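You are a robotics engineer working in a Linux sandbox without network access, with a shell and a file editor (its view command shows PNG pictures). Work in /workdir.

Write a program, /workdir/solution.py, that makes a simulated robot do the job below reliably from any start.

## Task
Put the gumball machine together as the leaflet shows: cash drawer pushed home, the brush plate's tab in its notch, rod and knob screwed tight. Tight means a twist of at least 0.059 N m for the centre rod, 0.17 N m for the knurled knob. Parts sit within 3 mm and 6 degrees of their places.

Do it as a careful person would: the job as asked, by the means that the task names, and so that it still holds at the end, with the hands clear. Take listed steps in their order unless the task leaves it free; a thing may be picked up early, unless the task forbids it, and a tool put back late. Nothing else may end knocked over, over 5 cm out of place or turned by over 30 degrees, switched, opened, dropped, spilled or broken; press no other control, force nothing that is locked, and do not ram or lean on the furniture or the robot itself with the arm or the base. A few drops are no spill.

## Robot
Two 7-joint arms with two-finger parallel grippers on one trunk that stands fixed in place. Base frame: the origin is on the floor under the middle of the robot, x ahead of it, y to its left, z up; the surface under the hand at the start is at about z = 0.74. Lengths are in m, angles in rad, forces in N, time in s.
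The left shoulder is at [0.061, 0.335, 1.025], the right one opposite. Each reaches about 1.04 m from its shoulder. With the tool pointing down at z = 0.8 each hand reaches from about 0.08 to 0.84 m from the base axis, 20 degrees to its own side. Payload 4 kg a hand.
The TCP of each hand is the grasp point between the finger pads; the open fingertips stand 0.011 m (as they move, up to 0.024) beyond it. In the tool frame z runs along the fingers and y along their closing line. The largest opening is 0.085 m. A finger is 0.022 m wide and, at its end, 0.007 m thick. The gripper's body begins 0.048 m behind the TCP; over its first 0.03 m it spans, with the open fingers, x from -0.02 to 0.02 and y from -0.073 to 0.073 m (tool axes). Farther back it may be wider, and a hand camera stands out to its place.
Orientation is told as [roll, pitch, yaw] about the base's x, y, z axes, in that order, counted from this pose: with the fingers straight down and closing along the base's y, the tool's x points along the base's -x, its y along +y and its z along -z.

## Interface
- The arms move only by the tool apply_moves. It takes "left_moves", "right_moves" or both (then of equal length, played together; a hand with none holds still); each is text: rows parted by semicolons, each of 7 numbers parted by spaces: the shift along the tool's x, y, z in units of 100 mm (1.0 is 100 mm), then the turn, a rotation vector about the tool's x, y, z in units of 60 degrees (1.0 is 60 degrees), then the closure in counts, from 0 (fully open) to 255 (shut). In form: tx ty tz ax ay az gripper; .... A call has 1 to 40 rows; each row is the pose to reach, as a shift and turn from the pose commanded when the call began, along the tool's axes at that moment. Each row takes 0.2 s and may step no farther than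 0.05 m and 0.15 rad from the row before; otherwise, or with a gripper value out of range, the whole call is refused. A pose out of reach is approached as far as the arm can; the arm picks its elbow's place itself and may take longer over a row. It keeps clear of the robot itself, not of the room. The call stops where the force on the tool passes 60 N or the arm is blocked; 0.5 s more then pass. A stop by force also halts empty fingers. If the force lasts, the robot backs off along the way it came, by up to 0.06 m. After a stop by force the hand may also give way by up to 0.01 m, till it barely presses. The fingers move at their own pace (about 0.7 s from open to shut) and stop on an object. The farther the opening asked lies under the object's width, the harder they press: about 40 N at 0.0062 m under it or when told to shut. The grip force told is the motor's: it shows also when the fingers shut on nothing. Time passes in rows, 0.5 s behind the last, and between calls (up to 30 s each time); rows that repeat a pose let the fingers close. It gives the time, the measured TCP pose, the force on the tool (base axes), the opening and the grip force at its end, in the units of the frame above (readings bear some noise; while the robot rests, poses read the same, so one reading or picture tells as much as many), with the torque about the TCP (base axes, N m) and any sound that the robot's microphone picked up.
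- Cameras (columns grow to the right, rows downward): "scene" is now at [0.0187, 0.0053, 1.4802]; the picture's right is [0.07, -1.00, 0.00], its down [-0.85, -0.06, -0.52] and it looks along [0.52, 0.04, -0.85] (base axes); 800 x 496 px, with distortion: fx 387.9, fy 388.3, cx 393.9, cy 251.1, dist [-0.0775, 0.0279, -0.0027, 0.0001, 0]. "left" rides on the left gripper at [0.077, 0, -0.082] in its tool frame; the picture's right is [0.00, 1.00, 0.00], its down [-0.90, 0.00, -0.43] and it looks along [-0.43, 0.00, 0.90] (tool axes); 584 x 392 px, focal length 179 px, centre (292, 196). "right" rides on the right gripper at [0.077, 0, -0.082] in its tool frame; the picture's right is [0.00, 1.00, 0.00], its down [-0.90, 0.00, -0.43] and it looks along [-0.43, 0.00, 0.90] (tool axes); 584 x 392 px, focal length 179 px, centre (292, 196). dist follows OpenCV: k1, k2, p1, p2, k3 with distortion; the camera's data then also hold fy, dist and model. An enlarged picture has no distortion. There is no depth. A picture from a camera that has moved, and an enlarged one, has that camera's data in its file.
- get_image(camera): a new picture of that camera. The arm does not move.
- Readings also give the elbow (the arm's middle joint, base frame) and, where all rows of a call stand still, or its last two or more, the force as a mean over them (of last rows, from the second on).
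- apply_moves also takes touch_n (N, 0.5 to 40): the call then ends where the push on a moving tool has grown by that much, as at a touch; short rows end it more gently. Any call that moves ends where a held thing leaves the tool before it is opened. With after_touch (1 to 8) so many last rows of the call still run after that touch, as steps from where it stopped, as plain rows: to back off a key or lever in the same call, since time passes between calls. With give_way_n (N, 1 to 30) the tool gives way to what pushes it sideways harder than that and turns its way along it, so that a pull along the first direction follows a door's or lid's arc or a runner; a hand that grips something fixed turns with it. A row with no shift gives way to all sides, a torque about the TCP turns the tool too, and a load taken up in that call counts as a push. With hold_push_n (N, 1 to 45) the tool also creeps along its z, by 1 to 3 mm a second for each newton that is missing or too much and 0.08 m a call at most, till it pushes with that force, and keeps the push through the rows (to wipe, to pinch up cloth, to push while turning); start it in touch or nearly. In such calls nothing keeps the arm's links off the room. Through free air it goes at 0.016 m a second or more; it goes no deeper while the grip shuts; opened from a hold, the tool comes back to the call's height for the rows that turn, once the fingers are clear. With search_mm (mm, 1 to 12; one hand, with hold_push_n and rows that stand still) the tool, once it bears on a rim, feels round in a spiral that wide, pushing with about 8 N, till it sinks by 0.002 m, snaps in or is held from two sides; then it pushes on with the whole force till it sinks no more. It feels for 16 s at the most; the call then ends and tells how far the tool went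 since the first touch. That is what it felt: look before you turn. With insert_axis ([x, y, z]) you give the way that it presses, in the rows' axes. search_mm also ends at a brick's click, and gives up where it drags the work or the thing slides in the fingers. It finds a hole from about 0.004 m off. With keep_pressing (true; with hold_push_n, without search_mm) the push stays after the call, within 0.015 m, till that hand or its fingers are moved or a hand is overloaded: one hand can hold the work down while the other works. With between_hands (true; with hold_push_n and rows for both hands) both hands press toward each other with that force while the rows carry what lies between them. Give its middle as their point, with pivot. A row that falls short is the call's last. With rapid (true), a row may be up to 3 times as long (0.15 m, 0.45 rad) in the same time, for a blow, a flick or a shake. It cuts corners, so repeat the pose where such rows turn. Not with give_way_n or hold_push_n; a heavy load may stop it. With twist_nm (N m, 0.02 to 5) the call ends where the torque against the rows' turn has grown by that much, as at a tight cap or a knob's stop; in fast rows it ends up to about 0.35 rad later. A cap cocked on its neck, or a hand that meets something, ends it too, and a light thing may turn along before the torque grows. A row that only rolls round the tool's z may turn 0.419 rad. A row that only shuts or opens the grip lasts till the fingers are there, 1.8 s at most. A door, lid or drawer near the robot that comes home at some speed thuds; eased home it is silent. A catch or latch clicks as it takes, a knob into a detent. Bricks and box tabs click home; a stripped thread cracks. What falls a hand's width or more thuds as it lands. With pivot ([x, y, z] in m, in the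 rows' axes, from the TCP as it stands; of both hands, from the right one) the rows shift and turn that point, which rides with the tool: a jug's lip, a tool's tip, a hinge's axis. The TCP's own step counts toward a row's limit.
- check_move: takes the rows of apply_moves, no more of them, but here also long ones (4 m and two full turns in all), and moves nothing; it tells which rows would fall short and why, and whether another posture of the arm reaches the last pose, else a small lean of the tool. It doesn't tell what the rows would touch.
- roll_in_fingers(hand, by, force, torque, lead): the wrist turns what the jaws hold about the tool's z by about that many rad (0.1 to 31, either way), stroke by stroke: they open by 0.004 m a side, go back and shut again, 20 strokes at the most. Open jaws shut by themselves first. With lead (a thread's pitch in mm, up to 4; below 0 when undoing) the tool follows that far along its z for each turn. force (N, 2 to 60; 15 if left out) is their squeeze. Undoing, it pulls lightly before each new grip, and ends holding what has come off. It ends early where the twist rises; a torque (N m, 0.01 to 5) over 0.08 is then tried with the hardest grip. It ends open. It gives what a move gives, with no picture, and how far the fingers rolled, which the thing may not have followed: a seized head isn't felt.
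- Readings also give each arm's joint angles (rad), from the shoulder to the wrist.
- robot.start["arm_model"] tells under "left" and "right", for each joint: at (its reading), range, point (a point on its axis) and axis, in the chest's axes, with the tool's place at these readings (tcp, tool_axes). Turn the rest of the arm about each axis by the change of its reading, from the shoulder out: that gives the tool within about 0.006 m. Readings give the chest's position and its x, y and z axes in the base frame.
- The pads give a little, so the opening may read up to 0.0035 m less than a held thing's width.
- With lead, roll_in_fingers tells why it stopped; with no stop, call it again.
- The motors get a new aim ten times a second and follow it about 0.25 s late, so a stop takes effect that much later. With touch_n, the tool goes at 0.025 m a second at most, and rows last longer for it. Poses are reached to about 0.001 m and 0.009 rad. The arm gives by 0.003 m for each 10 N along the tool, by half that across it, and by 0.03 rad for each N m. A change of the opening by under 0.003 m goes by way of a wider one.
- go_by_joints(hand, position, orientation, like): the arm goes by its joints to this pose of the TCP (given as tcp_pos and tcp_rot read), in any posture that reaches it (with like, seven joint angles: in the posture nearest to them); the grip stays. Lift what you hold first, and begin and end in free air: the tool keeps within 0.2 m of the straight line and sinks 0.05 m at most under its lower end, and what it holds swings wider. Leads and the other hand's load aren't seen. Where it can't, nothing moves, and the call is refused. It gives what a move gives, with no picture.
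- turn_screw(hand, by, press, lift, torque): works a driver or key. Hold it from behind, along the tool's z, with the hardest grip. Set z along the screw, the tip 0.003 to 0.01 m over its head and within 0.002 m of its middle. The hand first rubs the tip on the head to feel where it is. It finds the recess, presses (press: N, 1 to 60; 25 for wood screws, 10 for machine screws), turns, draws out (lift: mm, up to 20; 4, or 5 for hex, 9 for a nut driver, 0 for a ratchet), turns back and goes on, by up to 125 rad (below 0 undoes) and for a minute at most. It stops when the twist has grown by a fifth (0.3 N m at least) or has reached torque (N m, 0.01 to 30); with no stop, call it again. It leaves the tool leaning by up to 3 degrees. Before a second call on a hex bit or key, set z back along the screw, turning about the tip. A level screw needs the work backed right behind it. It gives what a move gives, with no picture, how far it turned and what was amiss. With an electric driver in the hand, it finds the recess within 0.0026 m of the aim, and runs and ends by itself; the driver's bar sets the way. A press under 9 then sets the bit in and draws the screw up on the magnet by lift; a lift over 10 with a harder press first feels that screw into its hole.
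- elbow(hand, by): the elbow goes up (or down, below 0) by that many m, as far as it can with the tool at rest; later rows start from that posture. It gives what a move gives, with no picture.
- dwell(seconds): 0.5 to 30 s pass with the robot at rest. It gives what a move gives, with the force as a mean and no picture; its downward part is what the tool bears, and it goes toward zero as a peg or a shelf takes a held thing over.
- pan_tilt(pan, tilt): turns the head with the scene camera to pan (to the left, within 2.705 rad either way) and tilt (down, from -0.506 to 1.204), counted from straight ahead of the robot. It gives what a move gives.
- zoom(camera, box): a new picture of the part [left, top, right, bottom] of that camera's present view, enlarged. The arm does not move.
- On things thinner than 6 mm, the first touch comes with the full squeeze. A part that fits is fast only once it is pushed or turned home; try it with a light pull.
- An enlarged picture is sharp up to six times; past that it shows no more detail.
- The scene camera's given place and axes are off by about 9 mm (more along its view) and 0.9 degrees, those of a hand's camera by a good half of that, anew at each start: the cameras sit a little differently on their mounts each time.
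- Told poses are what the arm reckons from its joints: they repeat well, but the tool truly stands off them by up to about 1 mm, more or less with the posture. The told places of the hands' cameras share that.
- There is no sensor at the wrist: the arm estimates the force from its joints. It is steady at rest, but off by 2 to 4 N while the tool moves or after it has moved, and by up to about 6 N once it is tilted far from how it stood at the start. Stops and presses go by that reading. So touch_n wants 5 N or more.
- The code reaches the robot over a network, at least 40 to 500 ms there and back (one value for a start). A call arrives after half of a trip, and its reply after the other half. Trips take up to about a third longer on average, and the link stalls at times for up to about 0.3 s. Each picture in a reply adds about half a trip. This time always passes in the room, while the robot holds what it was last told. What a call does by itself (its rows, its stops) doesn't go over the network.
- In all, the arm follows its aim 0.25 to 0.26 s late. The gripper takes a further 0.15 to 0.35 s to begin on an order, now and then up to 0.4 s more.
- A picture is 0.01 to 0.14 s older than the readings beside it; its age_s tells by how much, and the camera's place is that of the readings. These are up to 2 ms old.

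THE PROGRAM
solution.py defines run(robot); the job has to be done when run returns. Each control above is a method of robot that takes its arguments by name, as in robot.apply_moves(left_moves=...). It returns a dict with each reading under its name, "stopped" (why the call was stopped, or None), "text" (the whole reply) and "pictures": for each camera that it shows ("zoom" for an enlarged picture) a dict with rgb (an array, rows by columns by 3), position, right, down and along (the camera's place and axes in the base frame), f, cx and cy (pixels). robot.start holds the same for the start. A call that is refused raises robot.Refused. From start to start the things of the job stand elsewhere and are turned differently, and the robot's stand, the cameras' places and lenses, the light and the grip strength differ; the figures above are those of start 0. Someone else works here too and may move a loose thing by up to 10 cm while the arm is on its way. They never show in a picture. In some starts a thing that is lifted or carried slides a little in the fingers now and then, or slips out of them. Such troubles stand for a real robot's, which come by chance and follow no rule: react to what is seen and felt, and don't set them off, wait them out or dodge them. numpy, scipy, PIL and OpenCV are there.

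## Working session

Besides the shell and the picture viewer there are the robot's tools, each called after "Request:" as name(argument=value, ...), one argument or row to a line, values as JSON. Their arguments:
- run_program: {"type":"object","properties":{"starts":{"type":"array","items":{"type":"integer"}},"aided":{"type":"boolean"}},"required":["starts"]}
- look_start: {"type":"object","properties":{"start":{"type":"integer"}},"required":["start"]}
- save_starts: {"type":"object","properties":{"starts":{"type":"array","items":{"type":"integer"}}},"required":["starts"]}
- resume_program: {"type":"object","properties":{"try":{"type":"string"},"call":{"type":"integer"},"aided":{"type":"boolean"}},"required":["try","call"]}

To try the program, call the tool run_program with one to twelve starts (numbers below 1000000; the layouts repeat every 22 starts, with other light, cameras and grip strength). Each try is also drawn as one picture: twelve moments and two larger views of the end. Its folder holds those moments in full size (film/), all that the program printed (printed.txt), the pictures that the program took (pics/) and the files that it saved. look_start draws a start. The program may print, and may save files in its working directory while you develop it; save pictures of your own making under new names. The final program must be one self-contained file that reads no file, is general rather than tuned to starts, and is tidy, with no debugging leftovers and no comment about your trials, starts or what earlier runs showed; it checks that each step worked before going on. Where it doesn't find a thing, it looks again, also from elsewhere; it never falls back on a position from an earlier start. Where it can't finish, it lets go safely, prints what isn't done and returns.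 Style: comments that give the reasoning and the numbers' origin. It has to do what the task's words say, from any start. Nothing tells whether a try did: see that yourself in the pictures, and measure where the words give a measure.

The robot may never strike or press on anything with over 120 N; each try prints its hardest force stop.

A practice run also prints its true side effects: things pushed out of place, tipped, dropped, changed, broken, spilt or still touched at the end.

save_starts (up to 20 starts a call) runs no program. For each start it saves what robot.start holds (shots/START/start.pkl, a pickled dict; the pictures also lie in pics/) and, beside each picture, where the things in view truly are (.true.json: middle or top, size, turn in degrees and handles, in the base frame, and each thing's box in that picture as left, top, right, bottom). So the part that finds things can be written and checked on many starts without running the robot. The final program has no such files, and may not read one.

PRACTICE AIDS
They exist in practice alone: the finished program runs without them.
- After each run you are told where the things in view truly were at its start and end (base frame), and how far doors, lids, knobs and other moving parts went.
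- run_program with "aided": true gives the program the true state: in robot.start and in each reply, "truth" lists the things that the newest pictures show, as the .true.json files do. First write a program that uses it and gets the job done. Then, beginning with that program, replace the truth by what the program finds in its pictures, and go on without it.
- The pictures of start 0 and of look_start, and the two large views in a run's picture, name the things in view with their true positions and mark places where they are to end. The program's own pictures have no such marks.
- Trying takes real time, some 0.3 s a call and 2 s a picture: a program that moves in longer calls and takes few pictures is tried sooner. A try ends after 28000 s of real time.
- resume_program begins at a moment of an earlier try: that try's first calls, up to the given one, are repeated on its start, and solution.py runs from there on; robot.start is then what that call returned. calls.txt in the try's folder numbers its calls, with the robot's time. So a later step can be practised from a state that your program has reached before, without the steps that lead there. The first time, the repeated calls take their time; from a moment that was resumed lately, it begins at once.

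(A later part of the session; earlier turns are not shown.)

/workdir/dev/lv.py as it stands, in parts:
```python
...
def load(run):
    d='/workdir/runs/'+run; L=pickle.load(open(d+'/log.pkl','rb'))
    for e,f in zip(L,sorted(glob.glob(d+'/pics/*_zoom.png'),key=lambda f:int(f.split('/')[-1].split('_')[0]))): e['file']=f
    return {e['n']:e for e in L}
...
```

```bash
cd /workdir; cat src/s7*
```

```text
# ---------------------------------------------------------------- keeping track

SEARCH = ('body', 'block', 'lid', 'wheel', 'drawer', 'ring', 'plate', 'globe', 'knob')  # the plainest first
# A part matches by 0.35 to 0.8 in the scene camera and by 0.5 to 0.9 in a hand's, less in the
# shade of the fingers; other things seldom by more than 0.3.
FAINT, LIKELY, SURE = 0.2, 0.28, 0.4
# The views for measuring a camera's mount: turn, tilt, height over the part, shift to the side.
# Turns tell the camera's place, heights and tilts its direction. The last repeats the first.
ROUND = ((0, 0, 0.05, 0), (2, 0, 0.05, 0), (-2, 0, 0.05, 0), (0, 0, 0.19, 0.09), (0, 0, 0.19, -0.09),
         (0, 0.55, 0.06, 0), (0, 0, 0.05, 0))
MOUNT_UNITS = np.array([MM, MM, MM, 0.002, 0.002, 0.002])


def surroundings(shape, pose, margin):
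    """Points that span the part and a margin round it."""
    return (put(pose, shape.hull)[:, None] + margin * unit(np.arange(4) * np.pi / 2)).reshape(-1, 3)


class Scout:
    """Moves the arms about and knows where the things are."""

    def __init__(self, robot):
        self.robot = robot
        self.arms = [Arm(robot, side) for side in ('left', 'right')]
        self.things = {}            # name: frame
        self.mounted = []           # the parts that are on the machine
        self.doubted = set()        # the things that may no longer be at their frames
        self.fallen = set()         # those that may no longer stand level on the table
        self.missed = set()         # those that a hunt has not found
        self.mistaken = []          # names and frames that a closer look has ruled out
        self.close_ups = {}         # name: the arm and the view that it was last inspected with
        self.scene_mount = np.zeros(6)
        self.scene_error = 0.035    # how far the scene camera errs on the table, till it is measured
        self.scene_box = None
        self.furnishings = 0        # a mask of all that the head sees but the table and the parts
        self.planner = None

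    def go(self, arm, goal):
        """Takes a hand to the goal, with the other out of the way. An empty hand travels above
        all loose things, wherever they may have been put; a part is carried as low as it can be."""
        for other in self.arms:
            if other is not arm and not other.parked():
                self.travel(other, other.parking)
        self.travel(arm, goal)

    def travel(self, arm, goal):
        lumps = laden(arm.load, arm.held) if arm.load else hand_lumps(arm.opening)
        least = min(arm.pose[2], goal[2]) if arm.load else TABLE + 0.19
        stopped = arm.play(self.planner.route(arm, goal, lumps, without(self.things, arm.load), least))
        if stopped:
            arm.exit = [arm.in_reach(shifted(arm.pose, 0.08 * UP))]
            raise Setback(f'the {arm.side} arm was stopped: {stopped}')

    def park(self):
        for arm in self.arms:
            if not arm.parked():
                if self.planner:
                    self.travel(arm, arm.parking)
                else:       # the hands begin above everything
                    arm.move(np.r_[0.52, 0.3 * arm.sign, 1.12, 0, 0, 0], arm.parking)

    def look_at(self, point, arms=None):
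        """Takes a hand to where it sees this point from above. Returns its arm."""
        plan = best_of(self.planner.lookouts(point, self.things, arms))
        if not plan:
            raise Setback('no hand can look at the machine', 'body')
        self.go(plan.arm, plan.grip)
        return plan.arm

    def pegged(self):
        """Whether the rod stands on its block, as it does at first."""
        if 'rod' not in self.things:
            return True
        rod = self.things['rod']
        return ('rod' not in self.fallen and abs(rod[2, 3] - TABLE - PEG) < MM
                and apart(rod, self.things.get('block', rod)) < 0.01)

    def over_machine(self, name, pose):
        """Whether a part at this frame is on the machine, or would fall onto it."""
        ground = SHAPES[name].ground(pose)
        return ground[2, 3] > TABLE + 0.06 and apart(ground, self.things['body']) < 0.1

    def note(self, name, pose):
        """Notes a thing's frame, and those of the things that ride on it."""
        if name == 'body' and name in self.things:
            change = pose @ np.linalg.inv(self.things[name])
            self.things.update({part: change @ self.things[part] for part in self.mounted})
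        if name == 'block' and self.pegged():
            self.things['rod'] = moved(pose, np.r_[PEG * UP, 0, 0, 0])
        self.things[name] = pose

    def doubt(self, name, dropped=None):
        """Has a thing looked for at the next survey. Till then it is steered round where it was,
        or under the frame that it has dropped from."""
        if name == 'rod' and self.pegged():
            self.doubted.add('block')
        if name in self.mounted:
            self.mounted.remove(name)
            dropped = self.things[name]
        if dropped is not None and name in ORDER:
            ground = SHAPES[name].ground(dropped)
            ground[2, 3] = TABLE + PEG * (apart(ground, self.things['block']) < 0.03)
            self.things[name] = landing_of(name, self.things['body']) if self.over_machine(name, dropped) else ground
            self.fallen.add(name)
        self.doubted.add(name)
        self.mistaken = [entry for entry in self.mistaken if entry[0] not in self.doubted]

    def scene_view(self):
        """An enlarged picture of the table from the head."""
        self.park()
        if not self.scene_box:
            self.robot.pan_tilt(pan=0.1, tilt=0.85)
            whole = self.robot.get_image(camera='scene')['pictures']['scene']
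            top = CELLS[Table(View(whole, camera_of(whole), self.scene_mount), {}).top > 0]
            top = top[norm(top[:, :2], axis=1) < 1.05]
            self.scene_box = zoom_box(whole, camera_of(whole), np.r_[top - 0.03 * UP, top + 0.1 * UP])
        picture = self.robot.zoom(camera='scene', box=self.scene_box)['pictures']['zoom']
        view = View(picture, camera_of(picture), self.scene_mount)
        view.blind = view.blind | self.furnishings
        return view

    def chart(self, view):
        table = Table(view, self.things)
        table.room -= self.scene_error
        self.planner = Planner(self.arms, table)

    def ruled_out(self, name, pose):
        middle = SHAPES[name].middle
        return any(name == other and norm(put(pose, middle) - put(place, middle)) < 0.015
                   for other, place in self.mistaken)

    def guesses(self, view, name, least):
        """The frames where this view shows the thing at least so well, the best first."""
        view.hide(without(self.things, name, *(self.mounted if name == 'body' else ['rod'] * (name == 'block'))))
        found = [entry for rest in SHAPES[name].rests[:None if name in self.fallen else 1]
                 for entry in candidates(view, name, self.planner.table, rest)]
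        return [pose for match, pose in sorted(found, key=lambda entry: -entry[0])
                if match > least and not self.ruled_out(name, pose)][:3]

    def sightings(self, view, name):
        """Where the head sees a thing, unless that is where it is known to be; the best first."""
        shape, known, match = SHAPES[name], self.things.get(name), 0
        if name == 'rod' and (self.pegged() or name not in self.doubted):
            return []       # too thin for the head to watch
        if name in self.fallen and name in self.doubted:
            return [known] * bool(self.over_machine(name, known)) + self.guesses(view, name, LIKELY)
        if known is not None:
            view.focus(known, self.things)
            match = view.match(shape, settle_on(view, shape, known, 0.003 + self.scene_error))[0]
        return self.guesses(view, name, max(LIKELY, match + 0.1)) if match < SURE else []

    def survey(self):
        """Looks over the table. What is new, has moved or is in doubt is then inspected by a hand."""
        view = self.scene_view()
        self.chart(view)
        self.doubted |= set(SEARCH) - set(self.things)
        known, news = dict(self.things), {}
        for name in (*SEARCH, 'rod'):
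            news[name] = [] if name in self.mounted else self.sightings(view, name)
            if news[name]:
                self.note(name, news[name][0])
        if not any(news.values()) and not self.doubted:
            # While all parts are accounted for, the rest can be told from them.
            if not self.scene_error:
                rest = largest((view.colours['other'] > 0.5) & (view.cover(self.things, 8) == 0))
                self.furnishings = cv2.dilate(rest.astype(np.uint8), np.ones((7, 7), np.uint8))
            return
        self.chart(view)
        for name, poses in news.items():
            if poses and not any(self.inspect(name, pose) for pose in poses):
                if name in known:
                    self.note(name, known[name])
                else:
                    del self.things[name]
            if name in self.doubted:
                self.hunt(name)
        self.chart(view)

    def inspect(self, name, guess):
        """Has a hand look at the thing from above. Returns whether it is there."""
        if self.ruled_out(name, guess):
            return False
        pose = self.measure_fallen(name, guess) if name in self.fallen else self.measure(name, guess)
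        if pose is None:
            self.mistaken.append((name, guess))
            return False
        self.note(name, pose)
        self.doubted.discard(name)
        self.missed.discard(name)
        # A part that stands on its thread may be held by it, and is not lifted off again.
        if name in THREAD and self.over_machine(name, pose) and lean_of(pose) < LEVEL:
            landing = landing_of(name, self.things['body'])
            if apart(pose, landing) < 0.003 and pose[2, 3] < landing[2, 3] + 0.002:
                self.mounted.append(name)
                self.fallen.discard(name)
        return True

    def measure(self, name, guess):
        """The frame of a thing that stands level near the guess, or None."""
        # Under the globe the body hardly shows, but the machine's top marks its axis as well.
        mark = next((top for top in ('lid', 'ring', 'globe') if name == 'body' and top in self.mounted), name)
        shape, aim = (SHAPES[name], guess) if mark == name else (MOUNTED[mark], seat_of(mark, guess))
        span = 0.012 + self.scene_error
        for plan in self.planner.lookouts(put(aim, shape.height * UP), self.things):
            self.go(plan.arm, plan.grip)
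            view = plan.arm.view(surroundings(shape, aim, span))
            view.focus(aim, without(self.things, name, *self.mounted))
            # Till a camera's mount is measured, its height is off as well.
            pose = locate(view, shape, aim, span, 0.02 * (not plan.arm.calibrated))
            if view.match(shape, pose)[0] < SURE:
                break
            if mark in ('body', 'plate'):
                pose = front_of(view, pose) if mark == 'body' else turned_to_fit(view, shape, pose)
            if pose is not None:
                self.close_ups[mark] = (plan.arm, view)
                return upright(pose[:2, 3], yaw_of(pose if mark == name else guess), guess[2, 3])
        return None

    def propped(self, view, name, pose):
        """The frame of a fallen part, with another lean if it is round or has something to lean on."""
        shape = SHAPES[name]
        if shape.ball and lying(pose):
            return view.fit(shape, pose, np.r_[SLIDE, LIFT, np.c_[np.zeros((2, 3)), pose[:3, :2].T]], (4, 2.5, 1.5, 0.8))
        if all(apart(shape.ground(pose), place) > shape.spread(pose) + SHAPES[other].radius
               for other, place in without(self.things, name).items()):
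            return pose
        return loosened(view, shape, pose)

    def measure_fallen(self, name, guess):
        """The frame of a part that lies in any way near the guess, or None."""
        shape, span = SHAPES[name], 0.03
        ground, reach = shape.ground(guess), span + max(shape.radius, shape.height / 2)
        # From a little in front of it, its sides show as well.
        for plan in self.planner.lookouts(put(ground, shape.middle) - 0.04 * unit(0.0), self.things)[:1]:
            self.go(plan.arm, plan.grip)
            view = plan.arm.view(put(ground, corners(-reach, reach, -reach, reach, 0, shape.height)))
            view.hide(around(self.things, name, ground))
            pose = view.best(shape, (self.propped(view, name, locate(view, shape, ground @ rest, span))
                                     for rest in shape.rests))
            match, shown = view.match(shape, pose)
            # The straight edges of cartons and leaflet match a rod fairly well, but have no table round them.
            if match > SURE and shown > 0.4 and view.bareness(shape, pose, without(self.things, name)) > 0.75:
                return turned_to_fit(view, shape, pose) if name == 'plate' else pose
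        return None

    def hunt(self, name):
        """Looks with the hands for a thing: where it was, and from there all over the table."""
        spots = CELLS[::50, ::50][self.planner.table.top[::50, ::50] > -0.04]
        if name in self.things:
            if self.inspect(name, self.things[name]):
                return
            self.fallen |= {name} & set(ORDER)
            start = self.things[name][:3, 3]
        else:       # what the head has never seen is most likely behind the body
            start = self.things['body'][:3, 3] * [1.15, 1.15, 1] if 'body' in self.things else spots.mean(axis=0)
        for spot in sorted(spots, key=lambda spot: norm(spot - start)):
            for plan in self.planner.lookouts(spot, self.things)[:1]:
                self.go(plan.arm, plan.grip)
                view = plan.arm.view(spot + corners(-0.15, 0.15, -0.15, 0.15, 0, 0))
                if any(self.inspect(name, pose) for pose in self.guesses(view, name, LIKELY)):
                    return
        if name in self.missed:
            raise GiveUp(f'the {name} is nowhere on the table')
        self.missed.add(name)
        raise Setback(f'the {name} is not to be found', name)

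    def calibrate(self, arm):
        """Measures the mount of a hand's camera: only the true one lets views from all round
        agree on where a part stands."""
        def poses_for(name):
            top = put(self.things[name], SHAPES[name].height * UP)
            azimuth = arm.azimuth(top)
            poses = [shifted(look_pose(top, azimuth + turn, tilt, height), side * unit(azimuth + np.pi / 2))
                     for turn, tilt, height, side in ROUND]
            return [pose for pose in map(arm.in_reach, poses)
                    if self.planner.price(arm, [pose], hand_lumps(0.085), self.things) < 0.25 + abs(pose[4])]

        def merit(name):
            return len(poses_for(name)) - 8 * abs(norm(self.things[name][:2, 3] - arm.shoulder[:2]) - 0.52)

        name = max(('body', 'wheel', 'ring', 'drawer', 'lid', 'plate'), key=merit)
        shape, part, views, seen = SHAPES[name], self.things[name], [], []
        for pose in poses_for(name):
            self.go(arm, pose)
            views.append(arm.view(surroundings(shape, part, 0.02)))
            views[-1].focus(part, self.things)
            seen.append(settle_on(views[-1], shape, part, 0.021, lift=0.02))
            if views[-1].match(shape, seen[-1])[0] < SURE:
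                raise Setback(f'the {name} is no longer where it was', name)
        mount, freedom = arm.mount, np.r_[SLIDE, TURN[:shape.period > 0]] * [MM, MM, MM, 0.02, 0.02, 0.02]

        def misses(x):
            for view in views:
                view.remount(mount + x[:6] * MOUNT_UNITS)
            return [view.misses(moved(part, x[6:] @ freedom), edges) for view, edges in zip(views, snapped)]

        for tolerance in (5, 0.5, 0.25):
            snapped = [view.snap(shape, pose, 0.8 * MM) for view, pose in zip(views, seen)]
            x = solve(lambda x: np.concatenate(misses(x)), 6 + len(freedom), tolerance)
            worst = max(np.median(abs(miss)) if len(miss) else np.inf for miss in misses(x))
            mount, part = mount + x[:6] * MOUNT_UNITS, moved(part, x[6:] @ freedom)
            seen = [view.fit(shape, part, np.r_[SLIDE, LIFT], (1.5, 0.8)) for view in views]
        if len(views) < 4 or worst > 0.6:
            raise Setback(f'the views of the {arm.side} camera disagree', name)
        arm.mount, arm.calibrated = mount, True
        self.close_ups[name] = (arm, views[-1])
        for name, (other, view) in self.close_ups.items():
            if other is arm and name in self.things:
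                view.remount(mount)
                self.note(name, settle_on(view, SHAPES[name], self.things[name], 0.015))

    def calibrate_scene(self):
        """Measures the mount of the scene camera on the things that the hands have measured."""
        view, pairs = self.scene_view(), []
        for name in SEARCH:
            view.hide({})
            seen = settle_on(view, SHAPES[name], self.things[name], self.scene_error)
            if view.match(SHAPES[name], seen)[0] > SURE:
                pairs.append((self.things[name], view.snap(SHAPES[name], seen, 2 * MM)))
        if len(pairs) < 4:
            raise Setback('the head sees too few of the parts')

        def misses(x):
            view.remount(self.scene_mount + x * MOUNT_UNITS)
            # The weight keeps the pull toward the told mount in proportion to the hands' errors.
            return 0.1 * np.concatenate([view.misses(pose, edges) for pose, edges in pairs])

        for tolerance in (2, 0.3, 0.1):
            self.scene_mount = self.scene_mount + solve(misses, 6, tolerance) * MOUNT_UNITS
        self.scene_error = 0.0
```

```bash
cd /workdir; cat src/s8*
```

```text
# ---------------------------------------------------------------- the job

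BASE = dict(ring='rod', lid='rod', knob='lid')      # what a part is lined up with, if not the body
RUN_UP = dict(rod=0.012, globe=0.014, ring=0.018)   # these come down far before they can touch
# Two parts can catch on a ledge: the plate with its tab beside the notch, where it has a degree of
# play, and the ring with its hub on the rod's hexagon, where it has 1.2 mm. For each, the ledge's
# height over the seat, and the x, y and turns that lead off it.
LEDGES = dict(plate=(0.0047, [(0, 0, turn) for turn in (0, 0.05, -0.05, 0.05, -0.05, 0)]),
              ring=(0.0035, [(0, 0, 0), *(0.0008 * unit(np.arange(12) * np.pi / 3)), (0, 0, 0)]))
# The twists to screw to: well over the 0.059 and 0.17 N m asked, since the arm only estimates them.
TWIST = dict(rod=0.12, knob=0.26)
TOUCH = 6           # N; the estimated force wanders by 2 to 4
DEEP = 0.0015       # a part that stops within this of its seat's height is down
SETBACKS = 14       # so many failed steps are made up for


class Job(Scout):
    """Handles the parts."""

    def __init__(self, robot):
        super().__init__(robot)
        self.done = []          # the parts that are checked to be home
        self.site = None        # the body's frame, once that and the drawer's way are fit for work

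    # ------------------------------------------------------------ picking up and setting down

    def grasp(self, name, plan):
        """Closes the fingers on a thing, after a last look at it."""
        arm, shape, grip, known = plan.arm, SHAPES[name], GRIPS[name], self.things[name]
        arm.set_fingers(grip.opening)
        self.go(arm, backed(plan.grip, BACK))
        view = arm.view(surroundings(shape, known, 0.012))
        view.focus(known, self.things)
        part = settle_on(view, shape, known, 0.009, np.pi / 6 if name == 'rod' else 0.2)
        if name in self.fallen:
            part = self.propped(view, name, part)
        if view.match(shape, part)[0] < (LIKELY if lying(part) else SURE):
            raise Setback(f'the {name} is no longer where it was', name)
        self.note(name, part)
        pose = pose_of(part @ np.linalg.inv(known) @ tool_frame(plan.grip), plan.grip[3])
        arm.move(backed(pose, BACK - 0.01), speed=0.05)
        arm.exit = [backed(pose, BACK)]
        if arm.move(pose, speed=0.025, touch=TOUCH + 2):
            raise Setback(f'the fingers met something at the {name}', name, part)
        arm.set_fingers(0)
        if abs(arm.opening - grip.width) > 0.0035:
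            raise Setback(f'the fingers shut to {arm.opening / MM:.0f} mm at the {name}', name, part)
        arm.load, arm.held = name, np.linalg.inv(arm.tool) @ part

    def pick(self, name, plan):
        """Grasps a part and lifts it clear. One that has fallen may be wedged, and is lifted by touch."""
        arm = plan.arm
        self.grasp(name, plan)
        part = self.things[name]
        rise = rise_of(name, part)
        if self.over_machine(name, part):
            rise = max(rise, TABLE + HOVER[name] - part[2, 3])
        if arm.move(shifted(arm.pose, rise * UP), speed=0.08, touch=2 * TOUCH * (name in self.fallen)):
            self.let_go(arm)
            raise Setback(f'the {name} is stuck', name, part)
        arm.exit = []
        self.fallen.discard(name)

    def look_in_hand(self, arm):
        """Measures how the part sits in the fingers. As a rule it has only been pushed to their
        middle. If it has slid, that was along the pads or about their closing line."""
        name, shape, grip = arm.load, SHAPES[arm.load], GRIPS[arm.load]
        slack = shape.height - grip.low     # it can sink by this before it is lost
        view = arm.view(np.vstack([surroundings(shape, arm.tool @ arm.held, 0.008) - z * UP for z in (0, slack / 2)]))
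        if name == 'rod':       # its flats sink into the pads; what lies between, no finger hides
            shape, view.hidden = shape.strip(arm.held[1, :3], 4.5), np.zeros_like(view.hidden)
        across, point = arm.tool[:3, 1], np.array(grip.point)
        part = before = moved(arm.tool @ arm.held, np.r_[-put(arm.held, point)[1] * across, 0, 0, 0])
        if view.match(shape, before)[1] > 0.15:     # from over the drawer's box, the fingers hide more
            level = np.r_[SLIDE, TURN[:shape.period > 0]]
            steady = view.fit(shape, before, level)
            swung = [turned(before, put(before, point), angle * across)
                     for angle in steps(0.5, min(0.05, 0.002 / shape.height))]
            shifts = np.array([x * np.cross(across, UP) - z * UP
                               for x, z in product(steps(0.012, 0.001), np.arange(-0.002, slack, 0.002))])
            starts = [steady, *(view.search(shape, some, shifts, 0.001) for some in np.array_split(swung, 21))]
            fits = [view.fit(shape, start, np.r_[level, LIFT, [np.r_[0, 0, 0, across]]]) for start in starts]
            # Nothing slides upward, but for the few mm that a picture leaves open.
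            slid = view.best(shape, [steady, *(fit for fit in fits if put(fit - before, point)[2] < 0.003)])
            part = slid if view.evidence(shape, slid) > 1.1 * view.evidence(shape, steady) + 6 else steady
            if view.match(shape, part)[0] < FAINT:
                raise Setback(f'the {name} does not show in the fingers')
        arm.held = np.linalg.inv(arm.tool) @ part

    def lower(self, arm, goal, run_up=np.inf, beyond=0.002):
        """Lowers the held part to this frame by touch. Returns how far it stays above it."""
        end = arm.pose_for(goal, arm.held)
        if arm.pose[2] - end[2] < run_up + MM or not arm.move(shifted(end, run_up * UP), touch=TOUCH + 2):
            arm.move(shifted(end, -beyond * UP), speed=0.012, touch=TOUCH)
        return (arm.tool @ arm.held)[2, 3] - goal[2, 3]

    def let_go(self, arm):
        """Opens the fingers and draws them back."""
        name = arm.load
        arm.release(GRIPS[name].opening)
        arm.exit = [backed(arm.pose, BACK)]
        arm.leave()

    def set_down(self, arm, goal, height=RAISE):
        """Sets the held part down from this height. Returns whether the place was free."""
        name = arm.load
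        self.go(arm, arm.in_reach(shifted(arm.pose_for(goal, arm.held), height * UP)))
        with suppress(Setback):     # it is set down by touch all the same
            self.look_in_hand(arm)
        arm.exit = [arm.pose]
        if self.lower(arm, goal, 0.018) > 0.008:
            arm.leave()
            return False
        self.note(name, goal)
        self.let_go(arm)
        return True

    def put_back(self, arm):
        """Sets the held part down after a setback. If the machine may stand elsewhere now, the
        part comes down from above its height."""
        top = max(self.things[name][2, 3] + SHAPES[name].height for name in ('body', *self.mounted))
        height, taken = top - TABLE + 0.02 if 'body' in self.doubted else RAISE, []
        for _ in range(3):
            plan = self.planner.refuge(arm, self.things, taken)
            if not plan:
                break
            if 'body' in self.doubted:
                arm.move(arm.in_reach(np.r_[arm.pose[:2], max(plan.grip[2] + height, arm.pose[2]), arm.pose[3:]]))
            if self.set_down(arm, plan.goal, height):
                return
            taken.append(plan.goal[:3, 3])
        raise Setback(f'there is no free place for the {arm.load}')

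    def set_aside(self, name, lanes, site):
        """Takes a part to a better place, and turns it toward upright if it has tipped over."""
        tipped = lean_of(self.things[name]) > TIPPED
        plan = self.planner.aside(name, self.things, lanes, site)
        if not plan:
            raise Setback(f'no hand can take the {name} to a free place', name)
        self.pick(name, plan)
        if not self.set_down(plan.arm, plan.goal):
            raise Setback(f'something is in the way of the {name}')
        if tipped:      # it may have swung in the fingers, and tipped again
            self.doubt(name, plan.goal)

    def shift_body(self, site):
        """Carries the body by its post, just clear of the table: dragged, it would tip."""
        body = self.things['body']
        shift = site[:3, 3] - body[:3, 3]
        plans = []
        for plan in self.planner.grips('body', body, self.things):
            poses = [shifted(plan.grip, shift / 2), shifted(plan.grip, shift), backed(shifted(plan.grip, shift), BACK)]
            plans.append(plan._replace(cost=plan.cost + self.planner.price(
                plan.arm, poses, hand_lumps(GRIPS['body'].opening), without(self.things, 'body'))))
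        plan = best_of(plans)
        if not plan:
            raise Setback('no hand can move the body', 'body')
        arm = plan.arm
        self.grasp('body', plan)
        arm.exit = []
        end = shifted(arm.pose, site[:3, 3] - self.things['body'][:3, 3])
        lift = 0.015 * UP       # the arm sags by nearly this before it bears the body's 18 N
        for goal in (shifted(arm.pose, lift), shifted(end, lift), shifted(end, -MM * UP)):
            arm.move(goal, speed=0.03)
        self.note('body', site)
        self.let_go(arm)
        if not self.inspect('body', site):
            raise Setback('the body has not arrived', 'body')

    def prepare(self):
        """Brings the body where the hands can work on it, and clears the drawer's way."""
        site, lanes, blockers = self.planner.site(without(self.things, *self.mounted))
        self.done = []      # a drawer that is in already has to be checked again
        if blockers:
            self.set_aside(blockers[0], lanes, site)
        elif apart(site, self.things['body']) > MM:
            self.shift_body(site)
        else:
            self.site = site

    # ------------------------------------------------------------ mounting

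    def sight(self, arm, name, hover):
        """Carries the part near its hovering frame, and measures it and what it goes onto.
        Returns the body's frame, centred on that."""
        base = BASE.get(name, 'body')
        shape, known = MOUNTED[base], self.things[base]
        self.go(arm, self.planner.sighting(arm, arm.pose_for(hover, arm.held), base, self.things))
        self.look_in_hand(arm)
        view = arm.view(surroundings(shape, known, 0.008))
        view.focus(known, without(self.things, name))
        view.hidden |= arm.shadow(view, arm.tool)
        seen = settle_on(view, shape, known, 0.006, np.inf if base == 'rod' else 0.06)
        if view.match(shape, seen)[0] < LIKELY:
            raise Setback('the machine is no longer where it was', 'body')
        if base == 'body':
            self.note('body', seen)
        return upright(seen[:2, 3], yaw_of(self.things['body']))

    def pass_ledge(self, arm, seat):
        """Lowers the part till it just brushes its ledge, and moves it about there while it sinks
        by 2 mm. Pressed harder on the ledge, it would tip in the fingers."""
        height, moves = LEDGES[arm.load]
        stops = [seat @ upright((x, y), turn, height - depth)
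                 for (x, y, turn), depth in zip(moves, np.linspace(-0.0005, 0.0015, len(moves)))]
        if self.lower(arm, stops[0], RUN_UP.get(arm.load, np.inf), beyond=0) < DEEP:
            poses = [arm.pose_for(stop, arm.held) for stop in stops]
            arm.play([pose for a, b in zip(poses, poses[1:]) for pose in between(a, b, 1, 0.02)])

    def put_on(self, name, plan):
        """Lowers the held part over the machine's axis till it is seated, or bears on its thread."""
        arm, yaw = plan.arm, yaw_of(plan.goal) - yaw_of(self.things['body'])
        # A plate that has jammed has turned in the fingers, which its camera can't always see.
        for _ in range(1 if name == 'plate' else 3):
            base = self.sight(arm, name, seat_of(name, self.things['body'], HOVER[name], yaw=yaw))
            if name == 'knob' and not self.coaxial(arm):
                raise Setback('the knob sits askew in the fingers')
            hover, seat = arm.pose_for(seat_of(name, base, HOVER[name], yaw=yaw), arm.held), landing_of(name, base, yaw)
            self.go(arm, hover)
            arm.exit = [hover]
            if name in LEDGES:
                self.pass_ledge(arm, seat)
            short = self.lower(arm, seat, RUN_UP.get(name, np.inf))
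            if short > DEEP and name not in LEDGES:
                arm.press([arm.pose] * 2, 6, search_mm=3)
                short = (arm.tool @ arm.held)[2, 3] - seat[2, 3]
            if short < DEEP:
                self.things[name] = seat
                self.mounted.append(name)
                return
            arm.leave()
        raise Setback(f'the {name} does not go down')

    @staticmethod
    def coaxial(arm):
        """Whether the held part would run true when the wrist turns, and is still well in the grip."""
        grip = GRIPS[arm.load]
        off = put(arm.held, grip.low * UP) - fingertip(grip.width) * UP
        return norm(off[:2]) < 0.0012 and abs(off[2]) < 0.008 and arm.held[2, 2] < -np.cos(0.03)

    def sits_right(self, arm, name):
        """Whether this arm's camera shows the part level on its seat."""
        shape, seat = MOUNTED[name], self.things[name]
        view = arm.view(surroundings(shape, seat, 0.01))
        view.focus(seat, self.things)
        level = settle_on(view, shape, seat, 0.003, np.inf if name == 'rod' else 0.1)
        if view.match(shape, level)[0] < SURE or loosened(view, shape, level) is not level:
            return False
        self.things[name] = level
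        return True

    def check(self, arm, name):
        """Looks at a mounted part from the hand that has let go of it and, in doubt, from elsewhere."""
        top = put(self.things[name], SHAPES[name].height * UP)
        if not (arm and self.sits_right(arm, name) or self.sits_right(self.look_at(top), name)):
            raise Setback(f'the {name} does not sit right', name)

    def screw(self, arm, name):
        """Turns a part home with the fingers. It is tight when the twist is reached twice, and
        the second time without turning further."""
        arm.exit = [shifted(arm.pose, BACK * UP)]
        left, was_tight = 2 * np.pi * (THREAD[name] + 0.004) / PITCH, False
        for _ in range(12):
            rolled, tight = arm.roll(3 if was_tight else 14, TWIST[name])
            if tight and was_tight and abs(rolled) < 0.2:
                arm.release(GRIPS[name].opening)
                arm.leave()
                self.things[name] = seat_of(name, upright(arm.pose[:2]))
                return
            left, was_tight = left - abs(rolled), tight
            if left < 0:
                break
        raise Setback(f'the {name} does not get tight', name)

    def regrip(self, name):
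        """Takes hold of a part that stands on its thread, from straight above."""
        plan = self.planner.screwing(name, self.things)
        if not plan:
            raise Setback(f'no hand can turn the {name}', 'body')
        self.grasp(name, plan)
        return plan.arm

    def put_drawer_in(self, arm):
        """Lands the drawer's end on the plinth's lip, and slides it in as far as the hand can."""
        name = 'drawer'
        for lift in (0.0005, 0.0015, -0.0005):      # the slot is 2.4 mm higher than the drawer
            body = self.sight(arm, name, seat_of(name, self.things['body'], HOVER[name] + 0.03, DRAWER_CLEAR))
            clear, over, lip, inside = (
                arm.pose_for(seat_of(name, body, height, out), arm.held)
                for height, out in ((HOVER[name], DRAWER_CLEAR), (HOVER[name], DRAWER_LIP),
                                    (SEAT[name] + lift, DRAWER_LIP), (SEAT[name] + lift, DRAWER_IN)))
            self.go(arm, clear)
            arm.exit = [clear]
            if not arm.move(over, speed=0.025, touch=TOUCH + 2):
                arm.move(lip, speed=0.02)
                arm.exit = [lip, clear]
                arm.move(inside, speed=0.02, touch=TOUCH + 2)
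            if norm((arm.real - inside)[:2]) < 0.008:
                self.things[name] = seat_of(name, body, out=DRAWER_IN)
                self.mounted.append(name)
                return
            arm.leave()
        raise Setback('the drawer does not go in')

    def drawer_gap(self, arm):
        """How far the drawer stands out, from a picture of it and the body."""
        body = self.things['body']
        front = MOUNTED['drawer']
        view = arm.view(np.r_[surroundings(SHAPES['body'], body, 0.005),
                              put(seat_of('drawer', body, out=DRAWER_IN + 0.01), front.hull)])
        body = settle_on(view, SHAPES['body'], body, 0.006, 0.06)
        home = seat_of('drawer', body)
        drawer = view.search(front, [home], np.arange(-0.003, 0.045, MM)[:, None] * home[:3, 0], MM)
        drawer = view.fit(front, drawer, SLIDE)
        if min(view.match(SHAPES['body'], body)[0], view.match(front, drawer)[0]) < LIKELY:
            raise Setback('the drawer does not show in the body', 'body')
        self.note('body', body)
        self.things['drawer'] = drawer
        return (drawer - home)[:3, 3] @ home[:3, 0]

    def push_drawer_home(self):
        """Pushes the drawer's handle with shut fingertips, till a picture shows no gap."""
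        plan = self.planner.pushing(self.things)
        if not plan:
            raise Setback('no hand can push the drawer', 'body')
        arm, planned = plan.arm, self.things['body']
        for beyond in (0.0005, 0.0015, 0.003, None):
            arm.set_fingers(0.085)
            gap = self.drawer_gap(self.look_at(put(planned, np.array([0.07, 0, 0.03])), [arm]))
            if gap < MM:
                return
            if beyond is None:
                raise Setback('the drawer does not go home')
            out = self.things['body'][:3, 0]
            end = pose_of(self.things['body'] @ np.linalg.inv(planned) @ tool_frame(plan.grip), plan.grip[3])
            start = shifted(end, (gap + 0.008) * out)
            arm.set_fingers(0)
            self.go(arm, shifted(start, 0.06 * UP))
            arm.exit = [arm.pose]
            if arm.move(start, speed=0.025, touch=TOUCH + 2):
                raise Setback('the fingers met something before the drawer', 'body')
            arm.exit = [start, *arm.exit]
            arm.move(shifted(end, -beyond * out), speed=0.012, touch=TOUCH + 3)
            arm.leave()

    def mount(self, name):
        """Takes the next step with this part."""
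        arm, part = None, self.things[name]
        if name not in self.mounted:
            plan = self.planner.direct(name, part, self.things) if lean_of(part) < TIPPED else None
            if not plan:
                self.set_aside(name, np.zeros((0, 5)), self.things['body'])
                return
            arm = plan.arm
            self.pick(name, plan)
            if name == 'drawer':
                self.put_drawer_in(arm)
            else:
                self.put_on(name, plan)
            if name not in THREAD or not self.coaxial(arm):
                self.let_go(arm)
        if name in THREAD:
            arm = arm if arm and arm.load else self.regrip(name)
            self.screw(arm, name)
        if name == 'drawer':
            self.push_drawer_home()
        else:
            self.check(arm, name)
        self.done.append(name)

    # ------------------------------------------------------------ the whole

    def step(self):
        self.survey()
        if self.scene_error:
            for arm in self.arms:
                if not arm.calibrated:
                    self.calibrate(arm)
            self.calibrate_scene()
        # Till the wheel covers its post, a body that has been moved can be brought back.
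        elif self.site is None or len(self.mounted) < 2 and apart(self.site, self.things['body']) > 0.015:
            self.prepare()
        else:
            self.mount(ORDER[len(self.done)])

    def free_hands(self):
        """Backs out, and sets down what is held."""
        for arm in self.arms:
            if arm.load in ('body', *self.mounted):
                self.let_go(arm)
            elif arm.load:
                arm.leave()
                self.put_back(arm)
            elif arm.exit or arm.closure == 255:
                arm.set_fingers(min(arm.opening + 0.012, 0.085))
                arm.leave()

    def work(self):
        setbacks = 0
        for _ in range(40 + SETBACKS):
            try:
                self.free_hands()
                if len(self.done) == len(ORDER):
                    self.park()
                    return
                self.step()
            except (Setback, self.robot.Refused) as setback:
                print(f'Trying again: {setback}.')
                if getattr(setback, 'lost', None):
                    self.doubt(setback.lost, setback.dropped)
                setbacks += 1
                if setbacks > SETBACKS:
                    break
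        raise GiveUp('too many steps have failed')

    def retire(self):
        """Sets down what is held and takes the hands away, as far as that is possible."""
        for _ in range(3):
            with suppress(Setback, self.robot.Refused):
                self.free_hands()
                self.park()
                return
        print('The hands could not be cleared.')


def run(robot):
    job = Job(robot)
    try:
        job.work()
        print('The gumball machine is put together.')
    except GiveUp as reason:
        print(f'Giving up: {reason}. Not done: {", ".join(ORDER[len(job.done):])}.')
        job.retire()
```

```bash
cd /workdir; ls shots; ls runs | tail -15; python3 - <<'E'
import pickle,glob,numpy as np
np.set_printoptions(precision=2,suppress=True,linewidth=200)
for f in sorted(glob.glob('shots/*/start.pkl'),key=lambda f:int(f.split('/')[1])):
    s=pickle.load(open(f,'rb'))
    print(f.split('/')[1], np.array(s['left_joint angles']), np.array(s['left_tcp_pos']), np.array(s['right_joint angles']), np.array(s['right_tcp_pos']))
s=pickle.load(open('shots/0/start.pkl','rb'))
print(s['arm_model'])
E
head -20 runs/039_start51/printed.txt; head -8 runs/039_start51/calls.txt | cut -c1-300; cat dev/kin.py
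```

```text
0
1
10
11
2
3
4
5
6
7
8
9
038_start30
038_start31
038_start33
039_start44
039_start45
039_start46
039_start47
039_start48
039_start49
039_start50
039_start51
039_start52
039_start53
039_start54
039_start55
0 [ 0.12  0.35 -0.51  1.5   0.17  1.33  2.5 ] [0.44 0.13 1.04] [-0.27  0.5  -0.88  1.36  0.38  1.45  2.54] [ 0.5  -0.21  1.05]
1 [-0.24  0.44 -0.6   1.38  0.25  1.39  2.78] [0.52 0.26 1.04] [ 0.23  0.37 -0.46  1.32  0.16  1.49  2.47] [ 0.45 -0.1   1.08]
2 [-0.28  0.4  -0.69  1.52  0.26  1.31  2.71] [0.48 0.25 1.03] [ 0.09  0.33 -0.58  1.32  0.18  1.54  2.49] [ 0.44 -0.13  1.11]
3 [-0.48  0.25 -0.71  1.45  0.16  1.51  2.92] [0.45 0.31 1.1 ] [ 0.76  0.33 -0.03  1.45  0.01  1.35  2.36] [ 0.38 -0.02  1.05]
4 [-0.34  0.31 -0.6   1.62  0.18  1.26  2.85] [0.46 0.29 1.02] [ 0.77  0.31  0.01  1.38 -0.    1.46  2.38] [ 0.38 -0.02  1.08]
5 [-0.12  0.44 -0.6   1.42  0.25  1.36  2.65] [0.5  0.21 1.03] [-0.55  0.58 -1.21  1.55  0.55  1.39  2.44] [ 0.48 -0.25  1.02]
6 [-0.7   0.44 -1.25  1.38  0.41  1.62  2.64] [0.46 0.29 1.12] [ 0.27  0.38 -0.4   1.37  0.15  1.43  2.48] [ 0.45 -0.1   1.06]
7 [-0.28  0.39 -0.71  1.45  0.26  1.39  2.7 ] [0.49 0.24 1.05] [ 0.04  0.3  -0.58  1.32  0.16  1.57  2.53] [ 0.44 -0.15  1.12]
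8 [-0.93  0.56 -1.52  1.61  0.56  1.51  2.52] [0.44 0.33 1.06] [ 0.58  0.28 -0.19  1.54  0.05  1.33  2.37] [ 0.37 -0.05  1.04]
9 [-0.26  0.56 -0.94  1.41  0.45  1.4   2.46] [0.51 0.2  1.02] [ 0.    0.37 -0.71  1.42  0.24  1.45  2.44] [ 0.44 -0.13  1.07]
10 [-0.06  0.33 -0.7   1.49  0.22  1.4   2.49] [0.44 0.15 1.06] [-0.33  0.45 -0.88  1.39  0.34  1.46  2.61] [ 0.49 -0.23  1.06]
11 [-0.05  0.34 -0.37  1.42  0.12  1.41  2.82] [0.49 0.24 1.06] [-0.41  0.55 -1.12  1.37  0.49  1.52  2.47] [ 0.5  -0.22  1.07]
{'left': {'at': [0.12147, 0.34924, -0.51033, 1.50325, 0.17331, 1.33518, 2.49512], 'range': [[-3.05433, 3.05433], [-2.19911, 2.19911], [-3.05433, 3.05433], [0.03491, 2.53073], [-3.05433, 3.05433], [-2.04204, 2.04204], [-3.05433, 3.05433]], 'point': [[0.06, 0.33, -0.1284], [0.0607, 0.3353, 0.0], [0.1329, 0.3329, 0.1977], [0.2008, 0.319, 0.3964], [0.3589, 0.1918, 0.3486], [0.441, 0.1296, 0.3237], [0.4408, 0.1296, 0.1563]], 'axis': [[0.0, 0.0, -1.0], [0.1212, 0.9926, 0.0], [0.3397, -0.0415, 0.9396], [0.5614, 0.8105, -0.1672], [0.7758, -0.5858, -0.2346], [0.6027, 0.798, 0.0005], [-0.0007, 0.0011, -1.0]], 'slides': [False, False, False, False, False, False, False], 'tcp': [0.4407, 0.1298, 0.0142], 'tool_axes': [[-1.0, 0.0003, 0.0007], [0.0003, 1.0, 0.0011], [-0.0007, 0.0011, -1.0]]}, 'right': {'at': [-0.26581, 0.49672, -0.88087, 1.36432, 0.37909, 1.45299, 2.54277], 'range': [[-3.05433, 3.05433], [-2.19911, 2.19911], [-3.05433, 3.05433], [0.03491, 2.53073], [-3.05433, 3.05433], [-2.04204, 2.04204], [-3.05433, 3.05433]], 'point': [[0.06, -0.33, -0.1284], [0.0586, -0.3352, 0.0], [0.1536, -0.3677, 0.185], [0.2473, -0.389, 0.3723], [0.4153, -0.2674, 0.3503], [0.5022, -0.2081, 0.3379], [0.5022, -0.2079, 0.1705]], 'axis': [[0.0, 0.0, 1.0], [0.2628, 0.9649, 0.0], [-0.4597, 0.1252, -0.8792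], [-0.487, 0.7923, 0.3675], [-0.8211, -0.5588, 0.1166], [-0.5626, 0.8267, 0.0], [-0.0008, -0.0005, 1.0]], 'slides': [False, False, False, False, False, False, False], 'tcp': [0.5023, -0.2078, 0.0284], 'tool_axes': [[-1.0, 0.0013, -0.0008], [0.0013, 1.0, 0.0005], [0.0008, 0.0005, -1.0]]}}
[1 5s]   JOINTS left [2.57, -0.43, 2.15, 1.26, 0.36, 1.63, 0.02] elbow [0.2131, 0.4101, 1.409]
[2 8s]   JOINTS left [2.52, -0.31, 2.25, 1.21, 0.39, 1.05, -0.24] elbow [0.169, 0.39, 1.427]
[8 27s]   JOINTS left [3.02, -0.78, 2.3, 1.35, 0.68, 1.04, -0.42] elbow [0.351, 0.3502, 1.3293]
[10 28s]   measure body m 0.70/1.00 lean 0.0 err [4.6 1.9 5.6] y-89.8 tt0
[10 28s]   inspected body True err [4.6 1.9 0. ] y0.2 tt0
[11 32s]   JOINTS left [3.06, -1.23, 1.61, 1.13, 1.52, 1.3, -0.63] elbow [0.453, 0.349, 1.173]
[13 33s]   measure block m 0.85/1.00 lean 0.0 err [2.  2.2 6.4] y0.0 tt0
[14 38s]   JOINTS left [2.39, -0.76, 1.25, 1.2, 1.3, 1.52, -0.67] elbow [0.2761, 0.5188, 1.3329]
[17 43s]   measure lid m 0.90/1.00 lean 0.0 err [4.8 3.7 7.6] tt0
[20 49s]   measure wheel m 0.93/1.00 lean 0.0 err [2.4 5.2 9.1] tt0
[23 55s]   measure drawer m 0.82/1.00 lean 0.0 err [ 6.3 -0.   8.6] y0.7 tt0
[26 61s]   measure ring m 0.86/1.00 lean 0.0 err [2.9 5.7 6.7] tt0
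[28 70s]   JOINTS left [2.53, -1.17, 1.57, 1.21, 1.34, 1.52, -0.65] elbow [0.3828, 0.5412, 1.1938]
[30 71s]   measure plate m 0.89/1.00 lean 0.0 err [1.9 2.6 6.3] y0.3 tt0
[30 71s]   inspected plate True err [1.9 2.6 0. ] y0.3 tt0
[31 74s]   JOINTS left [2.74, -1.19, 1.58, 1.25, 1.52, 1.3, -0.7] elbow [0.4221, 0.473, 1.187]
[33 75s]   measure globe m 0.73/1.00 lean 0.0 err [1.2 2.2 7.4] tt0
[34 79s]   JOINTS left [3.06, -1.11, 1.56, 1.46, 1.3, 1.44, -0.78] elbow [0.434, 0.3497, 1.2181]
[36 80s]   measure knob m 0.45/1.00 lean 0.0 err [  0.9   1.1 -23.7] tt0
[37 85s]   JOINTS left [2.55, -1.25, 1.67, 1.73, 1.27, 1.42, -0.94] elbow [0.396, 0.5419, 1.164]
1 5.0 s apply_moves
2 7.7 s apply_moves
3 12.8 s apply_moves
4 15.5 s apply_moves
5 16.7 s pan_tilt
6 16.9 s get_image
7 17.2 s zoom
8 27.0 s apply_moves
import numpy as np, pickle, json
from scipy.spatial.transform import Rotation as Rot
def fk(m,q,chest):
    R=np.eye(3); t=np.zeros(3); pts=[]; axs=[]
    for a,p,d in zip(np.array(m['axis']),np.array(m['point']),np.array(q)-m['at']):
        pts.append(R@p+t); axs.append(R@a)
        Ri=Rot.from_rotvec(a/np.linalg.norm(a)*d).as_matrix()
        t=t+R@(p-Ri@p); R=R@Ri
    return R@m['tcp']+t+chest, R@np.array(m['tool_axes']).T, np.array(pts)+chest, np.array(axs)
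if __name__=='__main__':
    s=pickle.load(open('../shots/0/start.pkl','rb'))
    np.set_printoptions(precision=4,suppress=True)
    for side in('left','right'):
        m=s['arm_model'][side]
        p,R,pts,ax=fk(m,np.zeros(7),s['chest position']); print(p,R,pts,ax,sep='\n')
    print(fk(s['arm_model']['left'],[0.452,0.822,-0.271,1.405,0.246,0.944,1.833],s['chest position'])[:2])
    for i in range(12):
        seen={}
        for cam in ('scene','left','right'):
            for t in json.load(open(f'../shots/{i}/pics/000_{cam}.true.json'))['things']: seen[t['name']]=t
        print(i,' '.join('%s %.2f/%.2f'%(n.split()[-1],np.hypot(t['centre'][0]-.061,t['centre'][1]-.335),np.hypot(t['centre'][0]-.061,t['centre'][1]+.335)) for n,t in seen.items() if 'carton' not in n and 'peg' not in n))
```

Request:
save_starts(
  starts=[51,52,66,67,68,69,70,71,72,73,74,75,76,77,88,89,90,91,92,93],
)

```text
shots/51: start.pkl, pics/000_scene.true.json, pics/000_right.true.json, pics/000_left.true.json
shots/52: start.pkl, pics/000_scene.true.json, pics/000_right.true.json, pics/000_left.true.json
shots/66: start.pkl, pics/000_scene.true.json, pics/000_right.true.json, pics/000_left.true.json
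shots/67: start.pkl, pics/000_scene.true.json, pics/000_right.true.json, pics/000_left.true.json
shots/68: start.pkl, pics/000_scene.true.json, pics/000_right.true.json, pics/000_left.true.json
shots/69: start.pkl, pics/000_scene.true.json, pics/000_right.true.json, pics/000_left.true.json
shots/70: start.pkl, pics/000_scene.true.json, pics/000_right.true.json, pics/000_left.true.json
shots/71: start.pkl, pics/000_scene.true.json, pics/000_right.true.json, pics/000_left.true.json
shots/72: start.pkl, pics/000_scene.true.json, pics/000_right.true.json, pics/000_left.true.json
shots/73: start.pkl, pics/000_scene.true.json, pics/000_right.true.json, pics/000_left.true.json
shots/74: start.pkl, pics/000_scene.true.json, pics/000_right.true.json, pics/000_left.true.json
shots/75: start.pkl, pics/000_scene.true.json, pics/000_right.true.json, pics/000_left.true.json
shots/76: start.pkl, pics/000_scene.true.json, pics/000_right.true.json, pics/000_left.true.json
shots/77: start.pkl, pics/000_scene.true.json, pics/000_right.true.json, pics/000_left.true.json
shots/88: start.pkl, pics/000_scene.true.json, pics/000_right.true.json, pics/000_left.true.json
shots/89: start.pkl, pics/000_scene.true.json, pics/000_right.true.json, pics/000_left.true.json
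shots/90: start.pkl, pics/000_scene.true.json, pics/000_right.true.json, pics/000_left.true.json
shots/91: start.pkl, pics/000_scene.true.json, pics/000_right.true.json, pics/000_left.true.json
shots/92: start.pkl, pics/000_scene.true.json, pics/000_right.true.json, pics/000_left.true.json
shots/93: start.pkl, pics/000_scene.true.json, pics/000_right.true.json, pics/000_left.true.json
```

```bash
cd /workdir; python3 - <<'E'
import pickle,glob,numpy as np
np.set_printoptions(precision=2,suppress=True,linewidth=200)
for f in sorted(glob.glob('shots/*/start.pkl'),key=lambda f:int(f.split('/')[1])):
    n=int(f.split('/')[1])
    if n<12: continue
    s=pickle.load(open(f,'rb'))
    print(n, n%22, np.array(s['left_joint angles']), np.array(s['left_tcp_pos']),np.array(s['left_tcp_rot']), np.array(s['right_joint angles']), np.array(s['right_tcp_pos']), np.array(s['chest position']))
E
ls runs/039_start51; head -12 runs/039_start52/printed.txt
```

```text
51 7 [ 2.3  -0.67  1.19  1.59  0.63  1.79  2.09] [0.39 0.25 1.12] [0. 0. 0.] [-0.02  0.35 -0.7   1.41  0.23  1.46  2.46] [ 0.44 -0.14  1.08] [-0.   -0.    1.02]
52 8 [ 2.04 -0.67  1.49  1.66  0.67  1.55  2.56] [0.45 0.38 1.05] [ 0. -0. -0.] [0.79 0.33 0.   1.22 0.   1.6  2.35] [ 0.38 -0.01  1.12] [-0.   -0.    1.02]
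66 0 [ 0.11  0.34 -0.54  1.37  0.17  1.48  2.5 ] [0.44 0.13 1.09] [0. 0. 0.] [-0.47  0.5  -1.02  1.54  0.44  1.34  2.54] [ 0.48 -0.25  1.02] [ 0.   -0.    1.02]
67 1 [ 0.78  0.5   1.24  1.59 -0.48  1.4  -2.63] [0.49 0.34 1.02] [ 0. -0.  0.] [ 0.05  0.6  -0.68  1.25  0.37  1.41  2.45] [ 0.53 -0.12  1.02] [0.   0.   1.02]
68 2 [ 2.01 -0.29  1.46  1.61  0.29  1.56  2.58] [0.38 0.26 1.12] [0. 0. 0.] [ 0.26  0.37 -0.42  1.26  0.15  1.54  2.48] [ 0.45 -0.1   1.1 ] [-0.    0.    1.02]
69 3 [ 0.52  0.41  1.    1.57 -0.35  1.35 -2.62] [0.49 0.4  1.03] [0. 0. 0.] [ 0.73  0.28 -0.02  1.35  0.01  1.51  2.39] [ 0.37 -0.04  1.1 ] [-0.   -0.    1.02]
70 4 [-0.52  0.28 -0.79  1.47  0.2   1.47  2.86] [0.45 0.3  1.09] [0. 0. 0.] [ 0.28  0.43 -0.45  1.41  0.19  1.34  2.41] [ 0.45 -0.08  1.03] [-0.   -0.    1.02]
71 5 [-0.18  0.57 -0.87  1.37  0.43  1.4   2.46] [0.51 0.17 1.02] [-0.  0.  0.] [-0.05  0.28 -0.65  1.37  0.17  1.54  2.56] [ 0.43 -0.16  1.11] [ 0.   -0.    1.02]
72 6 [-0.48  0.5  -0.95  1.36  0.4   1.48  2.69] [0.51 0.29 1.06] [-0.  0.  0.] [ 0.12  0.35 -0.56  1.29  0.18  1.56  2.48] [ 0.44 -0.12  1.11] [-0.    0.    1.02]
73 7 [-0.48  0.35 -1.16  1.55  0.33  1.45  2.44] [0.42 0.2  1.08] [0. 0. 0.] [ 0.21  0.37 -0.48  1.34  0.17  1.47  2.46] [ 0.45 -0.1   1.08] [-0.    0.    1.02]
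74 8 [ 0.52  0.42  0.95  1.48 -0.35  1.41 -2.69] [0.5  0.38 1.04] [ 0.  0. -0.] [ 0.77  0.3   0.01  1.31 -0.    1.53  2.38] [ 0.38 -0.02  1.1 ] [-0.    0.    1.02]
75 9 [-0.46  0.33 -0.81  1.49  0.24  1.42  2.78] [0.46 0.28 1.07] [ 0.  0. -0.] [-0.22  0.32 -0.85  1.51  0.24  1.42  2.49] [ 0.43 -0.17  1.07] [-0.    0.    1.02]
76 10 [-0.04  0.44 -0.53  1.34  0.22  1.42  2.66] [0.51 0.19 1.05] [ 0. -0. -0.] [-0.3   0.48 -0.88  1.41  0.37  1.42  2.57] [ 0.5  -0.22  1.05] [-0.    0.    1.02]
77 11 [-0.11  0.48 -0.65  1.39  0.29  1.37  2.6 ] [0.51 0.19 1.03] [0. 0. 0.] [-0.2   0.29 -0.8   1.46  0.21  1.48  2.54] [ 0.42 -0.18  1.09] [-0.    0.    1.02]
88 0 [-0.1   0.27 -0.65  1.54  0.16  1.39  2.58] [0.42 0.18 1.06] [0. 0. 0.] [-0.64  0.59 -1.28  1.6   0.57  1.39  2.44] [ 0.47 -0.27  1.02] [0.   0.   1.02]
89 1 [ 0.35  0.53  0.84  1.32 -0.39  1.46 -2.67] [0.55 0.4  1.04] [ 0.  0. -0.] [ 0.35  0.41 -0.34  1.32  0.13  1.44  2.45] [ 0.45 -0.08  1.06] [ 0.   -0.    1.02]
90 2 [-0.51  0.46 -0.91  1.43  0.36  1.42  2.74] [0.5  0.3  1.05] [0. 0. 0.] [-0.15  0.55 -0.79  1.39  0.39  1.37  2.5 ] [ 0.51 -0.18  1.02] [-0.    0.    1.02]
91 3 [ 0.62  0.48  1.23  1.58 -0.46  1.41 -2.49] [0.48 0.4  1.03] [ 0. -0. -0.] [ 0.26  0.35 -0.41  1.26  0.14  1.55  2.5 ] [ 0.45 -0.11  1.11] [0.   0.   1.02]
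92 4 [ 0.23  0.35  0.47  1.5  -0.16  1.33 -2.88] [0.5  0.38 1.03] [ 0.  0. -0.] [ 0.72  0.26 -0.01  1.32  0.    1.56  2.41] [ 0.37 -0.05  1.12] [-0.   -0.    1.02]
93 5 [ 0.1   0.27 -0.46  1.38  0.12  1.52  2.59] [0.43 0.16 1.11] [0. 0. 0.] [-0.44  0.57 -1.16  1.42  0.53  1.48  2.44] [ 0.49 -0.23  1.05] [-0.   -0.    1.02]
calls.txt
film
film.png
log.pkl
pics
printed.txt
solution.py
states.pkl
[1 5s]   JOINTS left [2.64, -0.4, 2.34, 1.26, 0.29, 1.59, 0.12] elbow [0.2091, 0.393, 1.4129]
[2 8s]   JOINTS left [2.55, -0.3, 2.31, 1.21, 0.37, 1.04, -0.22] elbow [0.1681, 0.383, 1.4281]
[8 27s]   JOINTS left [2.78, -0.63, 2.46, 1.51, 0.52, 0.91, -0.34] elbow [0.2961, 0.4, 1.3657]
[10 29s]   measure body m 0.75/1.00 lean 0.0 err [-3.8 -9.3 -3. ] y-90.6 tt0
[10 29s]   inspected body True err [-3.8 -9.3  0. ] y-0.6 tt0
[11 33s]   JOINTS left [3.06, -0.8, 2.18, 1.38, 0.78, 1.08, -0.5] elbow [0.3591, 0.3392, 1.321]
[13 34s]   measure block m 0.97/1.00 lean 0.0 err [-6.4 -6.5 -3.1] y0.1 tt0
[14 36s]   JOINTS left [3.06, -1.14, 1.6, 1.3, 1.3, 1.46, -0.7] elbow [0.4389, 0.349, 1.208]
Trying again: the left arm was stopped: it fell short.
Trying again: the left arm was stopped: it fell short.
[17 43s]   JOINTS left [2.37, -0.73, 1.33, 1.21, 1.22, 1.45, -0.65] elbow [0.265, 0.5152, 1.343]
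[18 43s] HUNT lid
```

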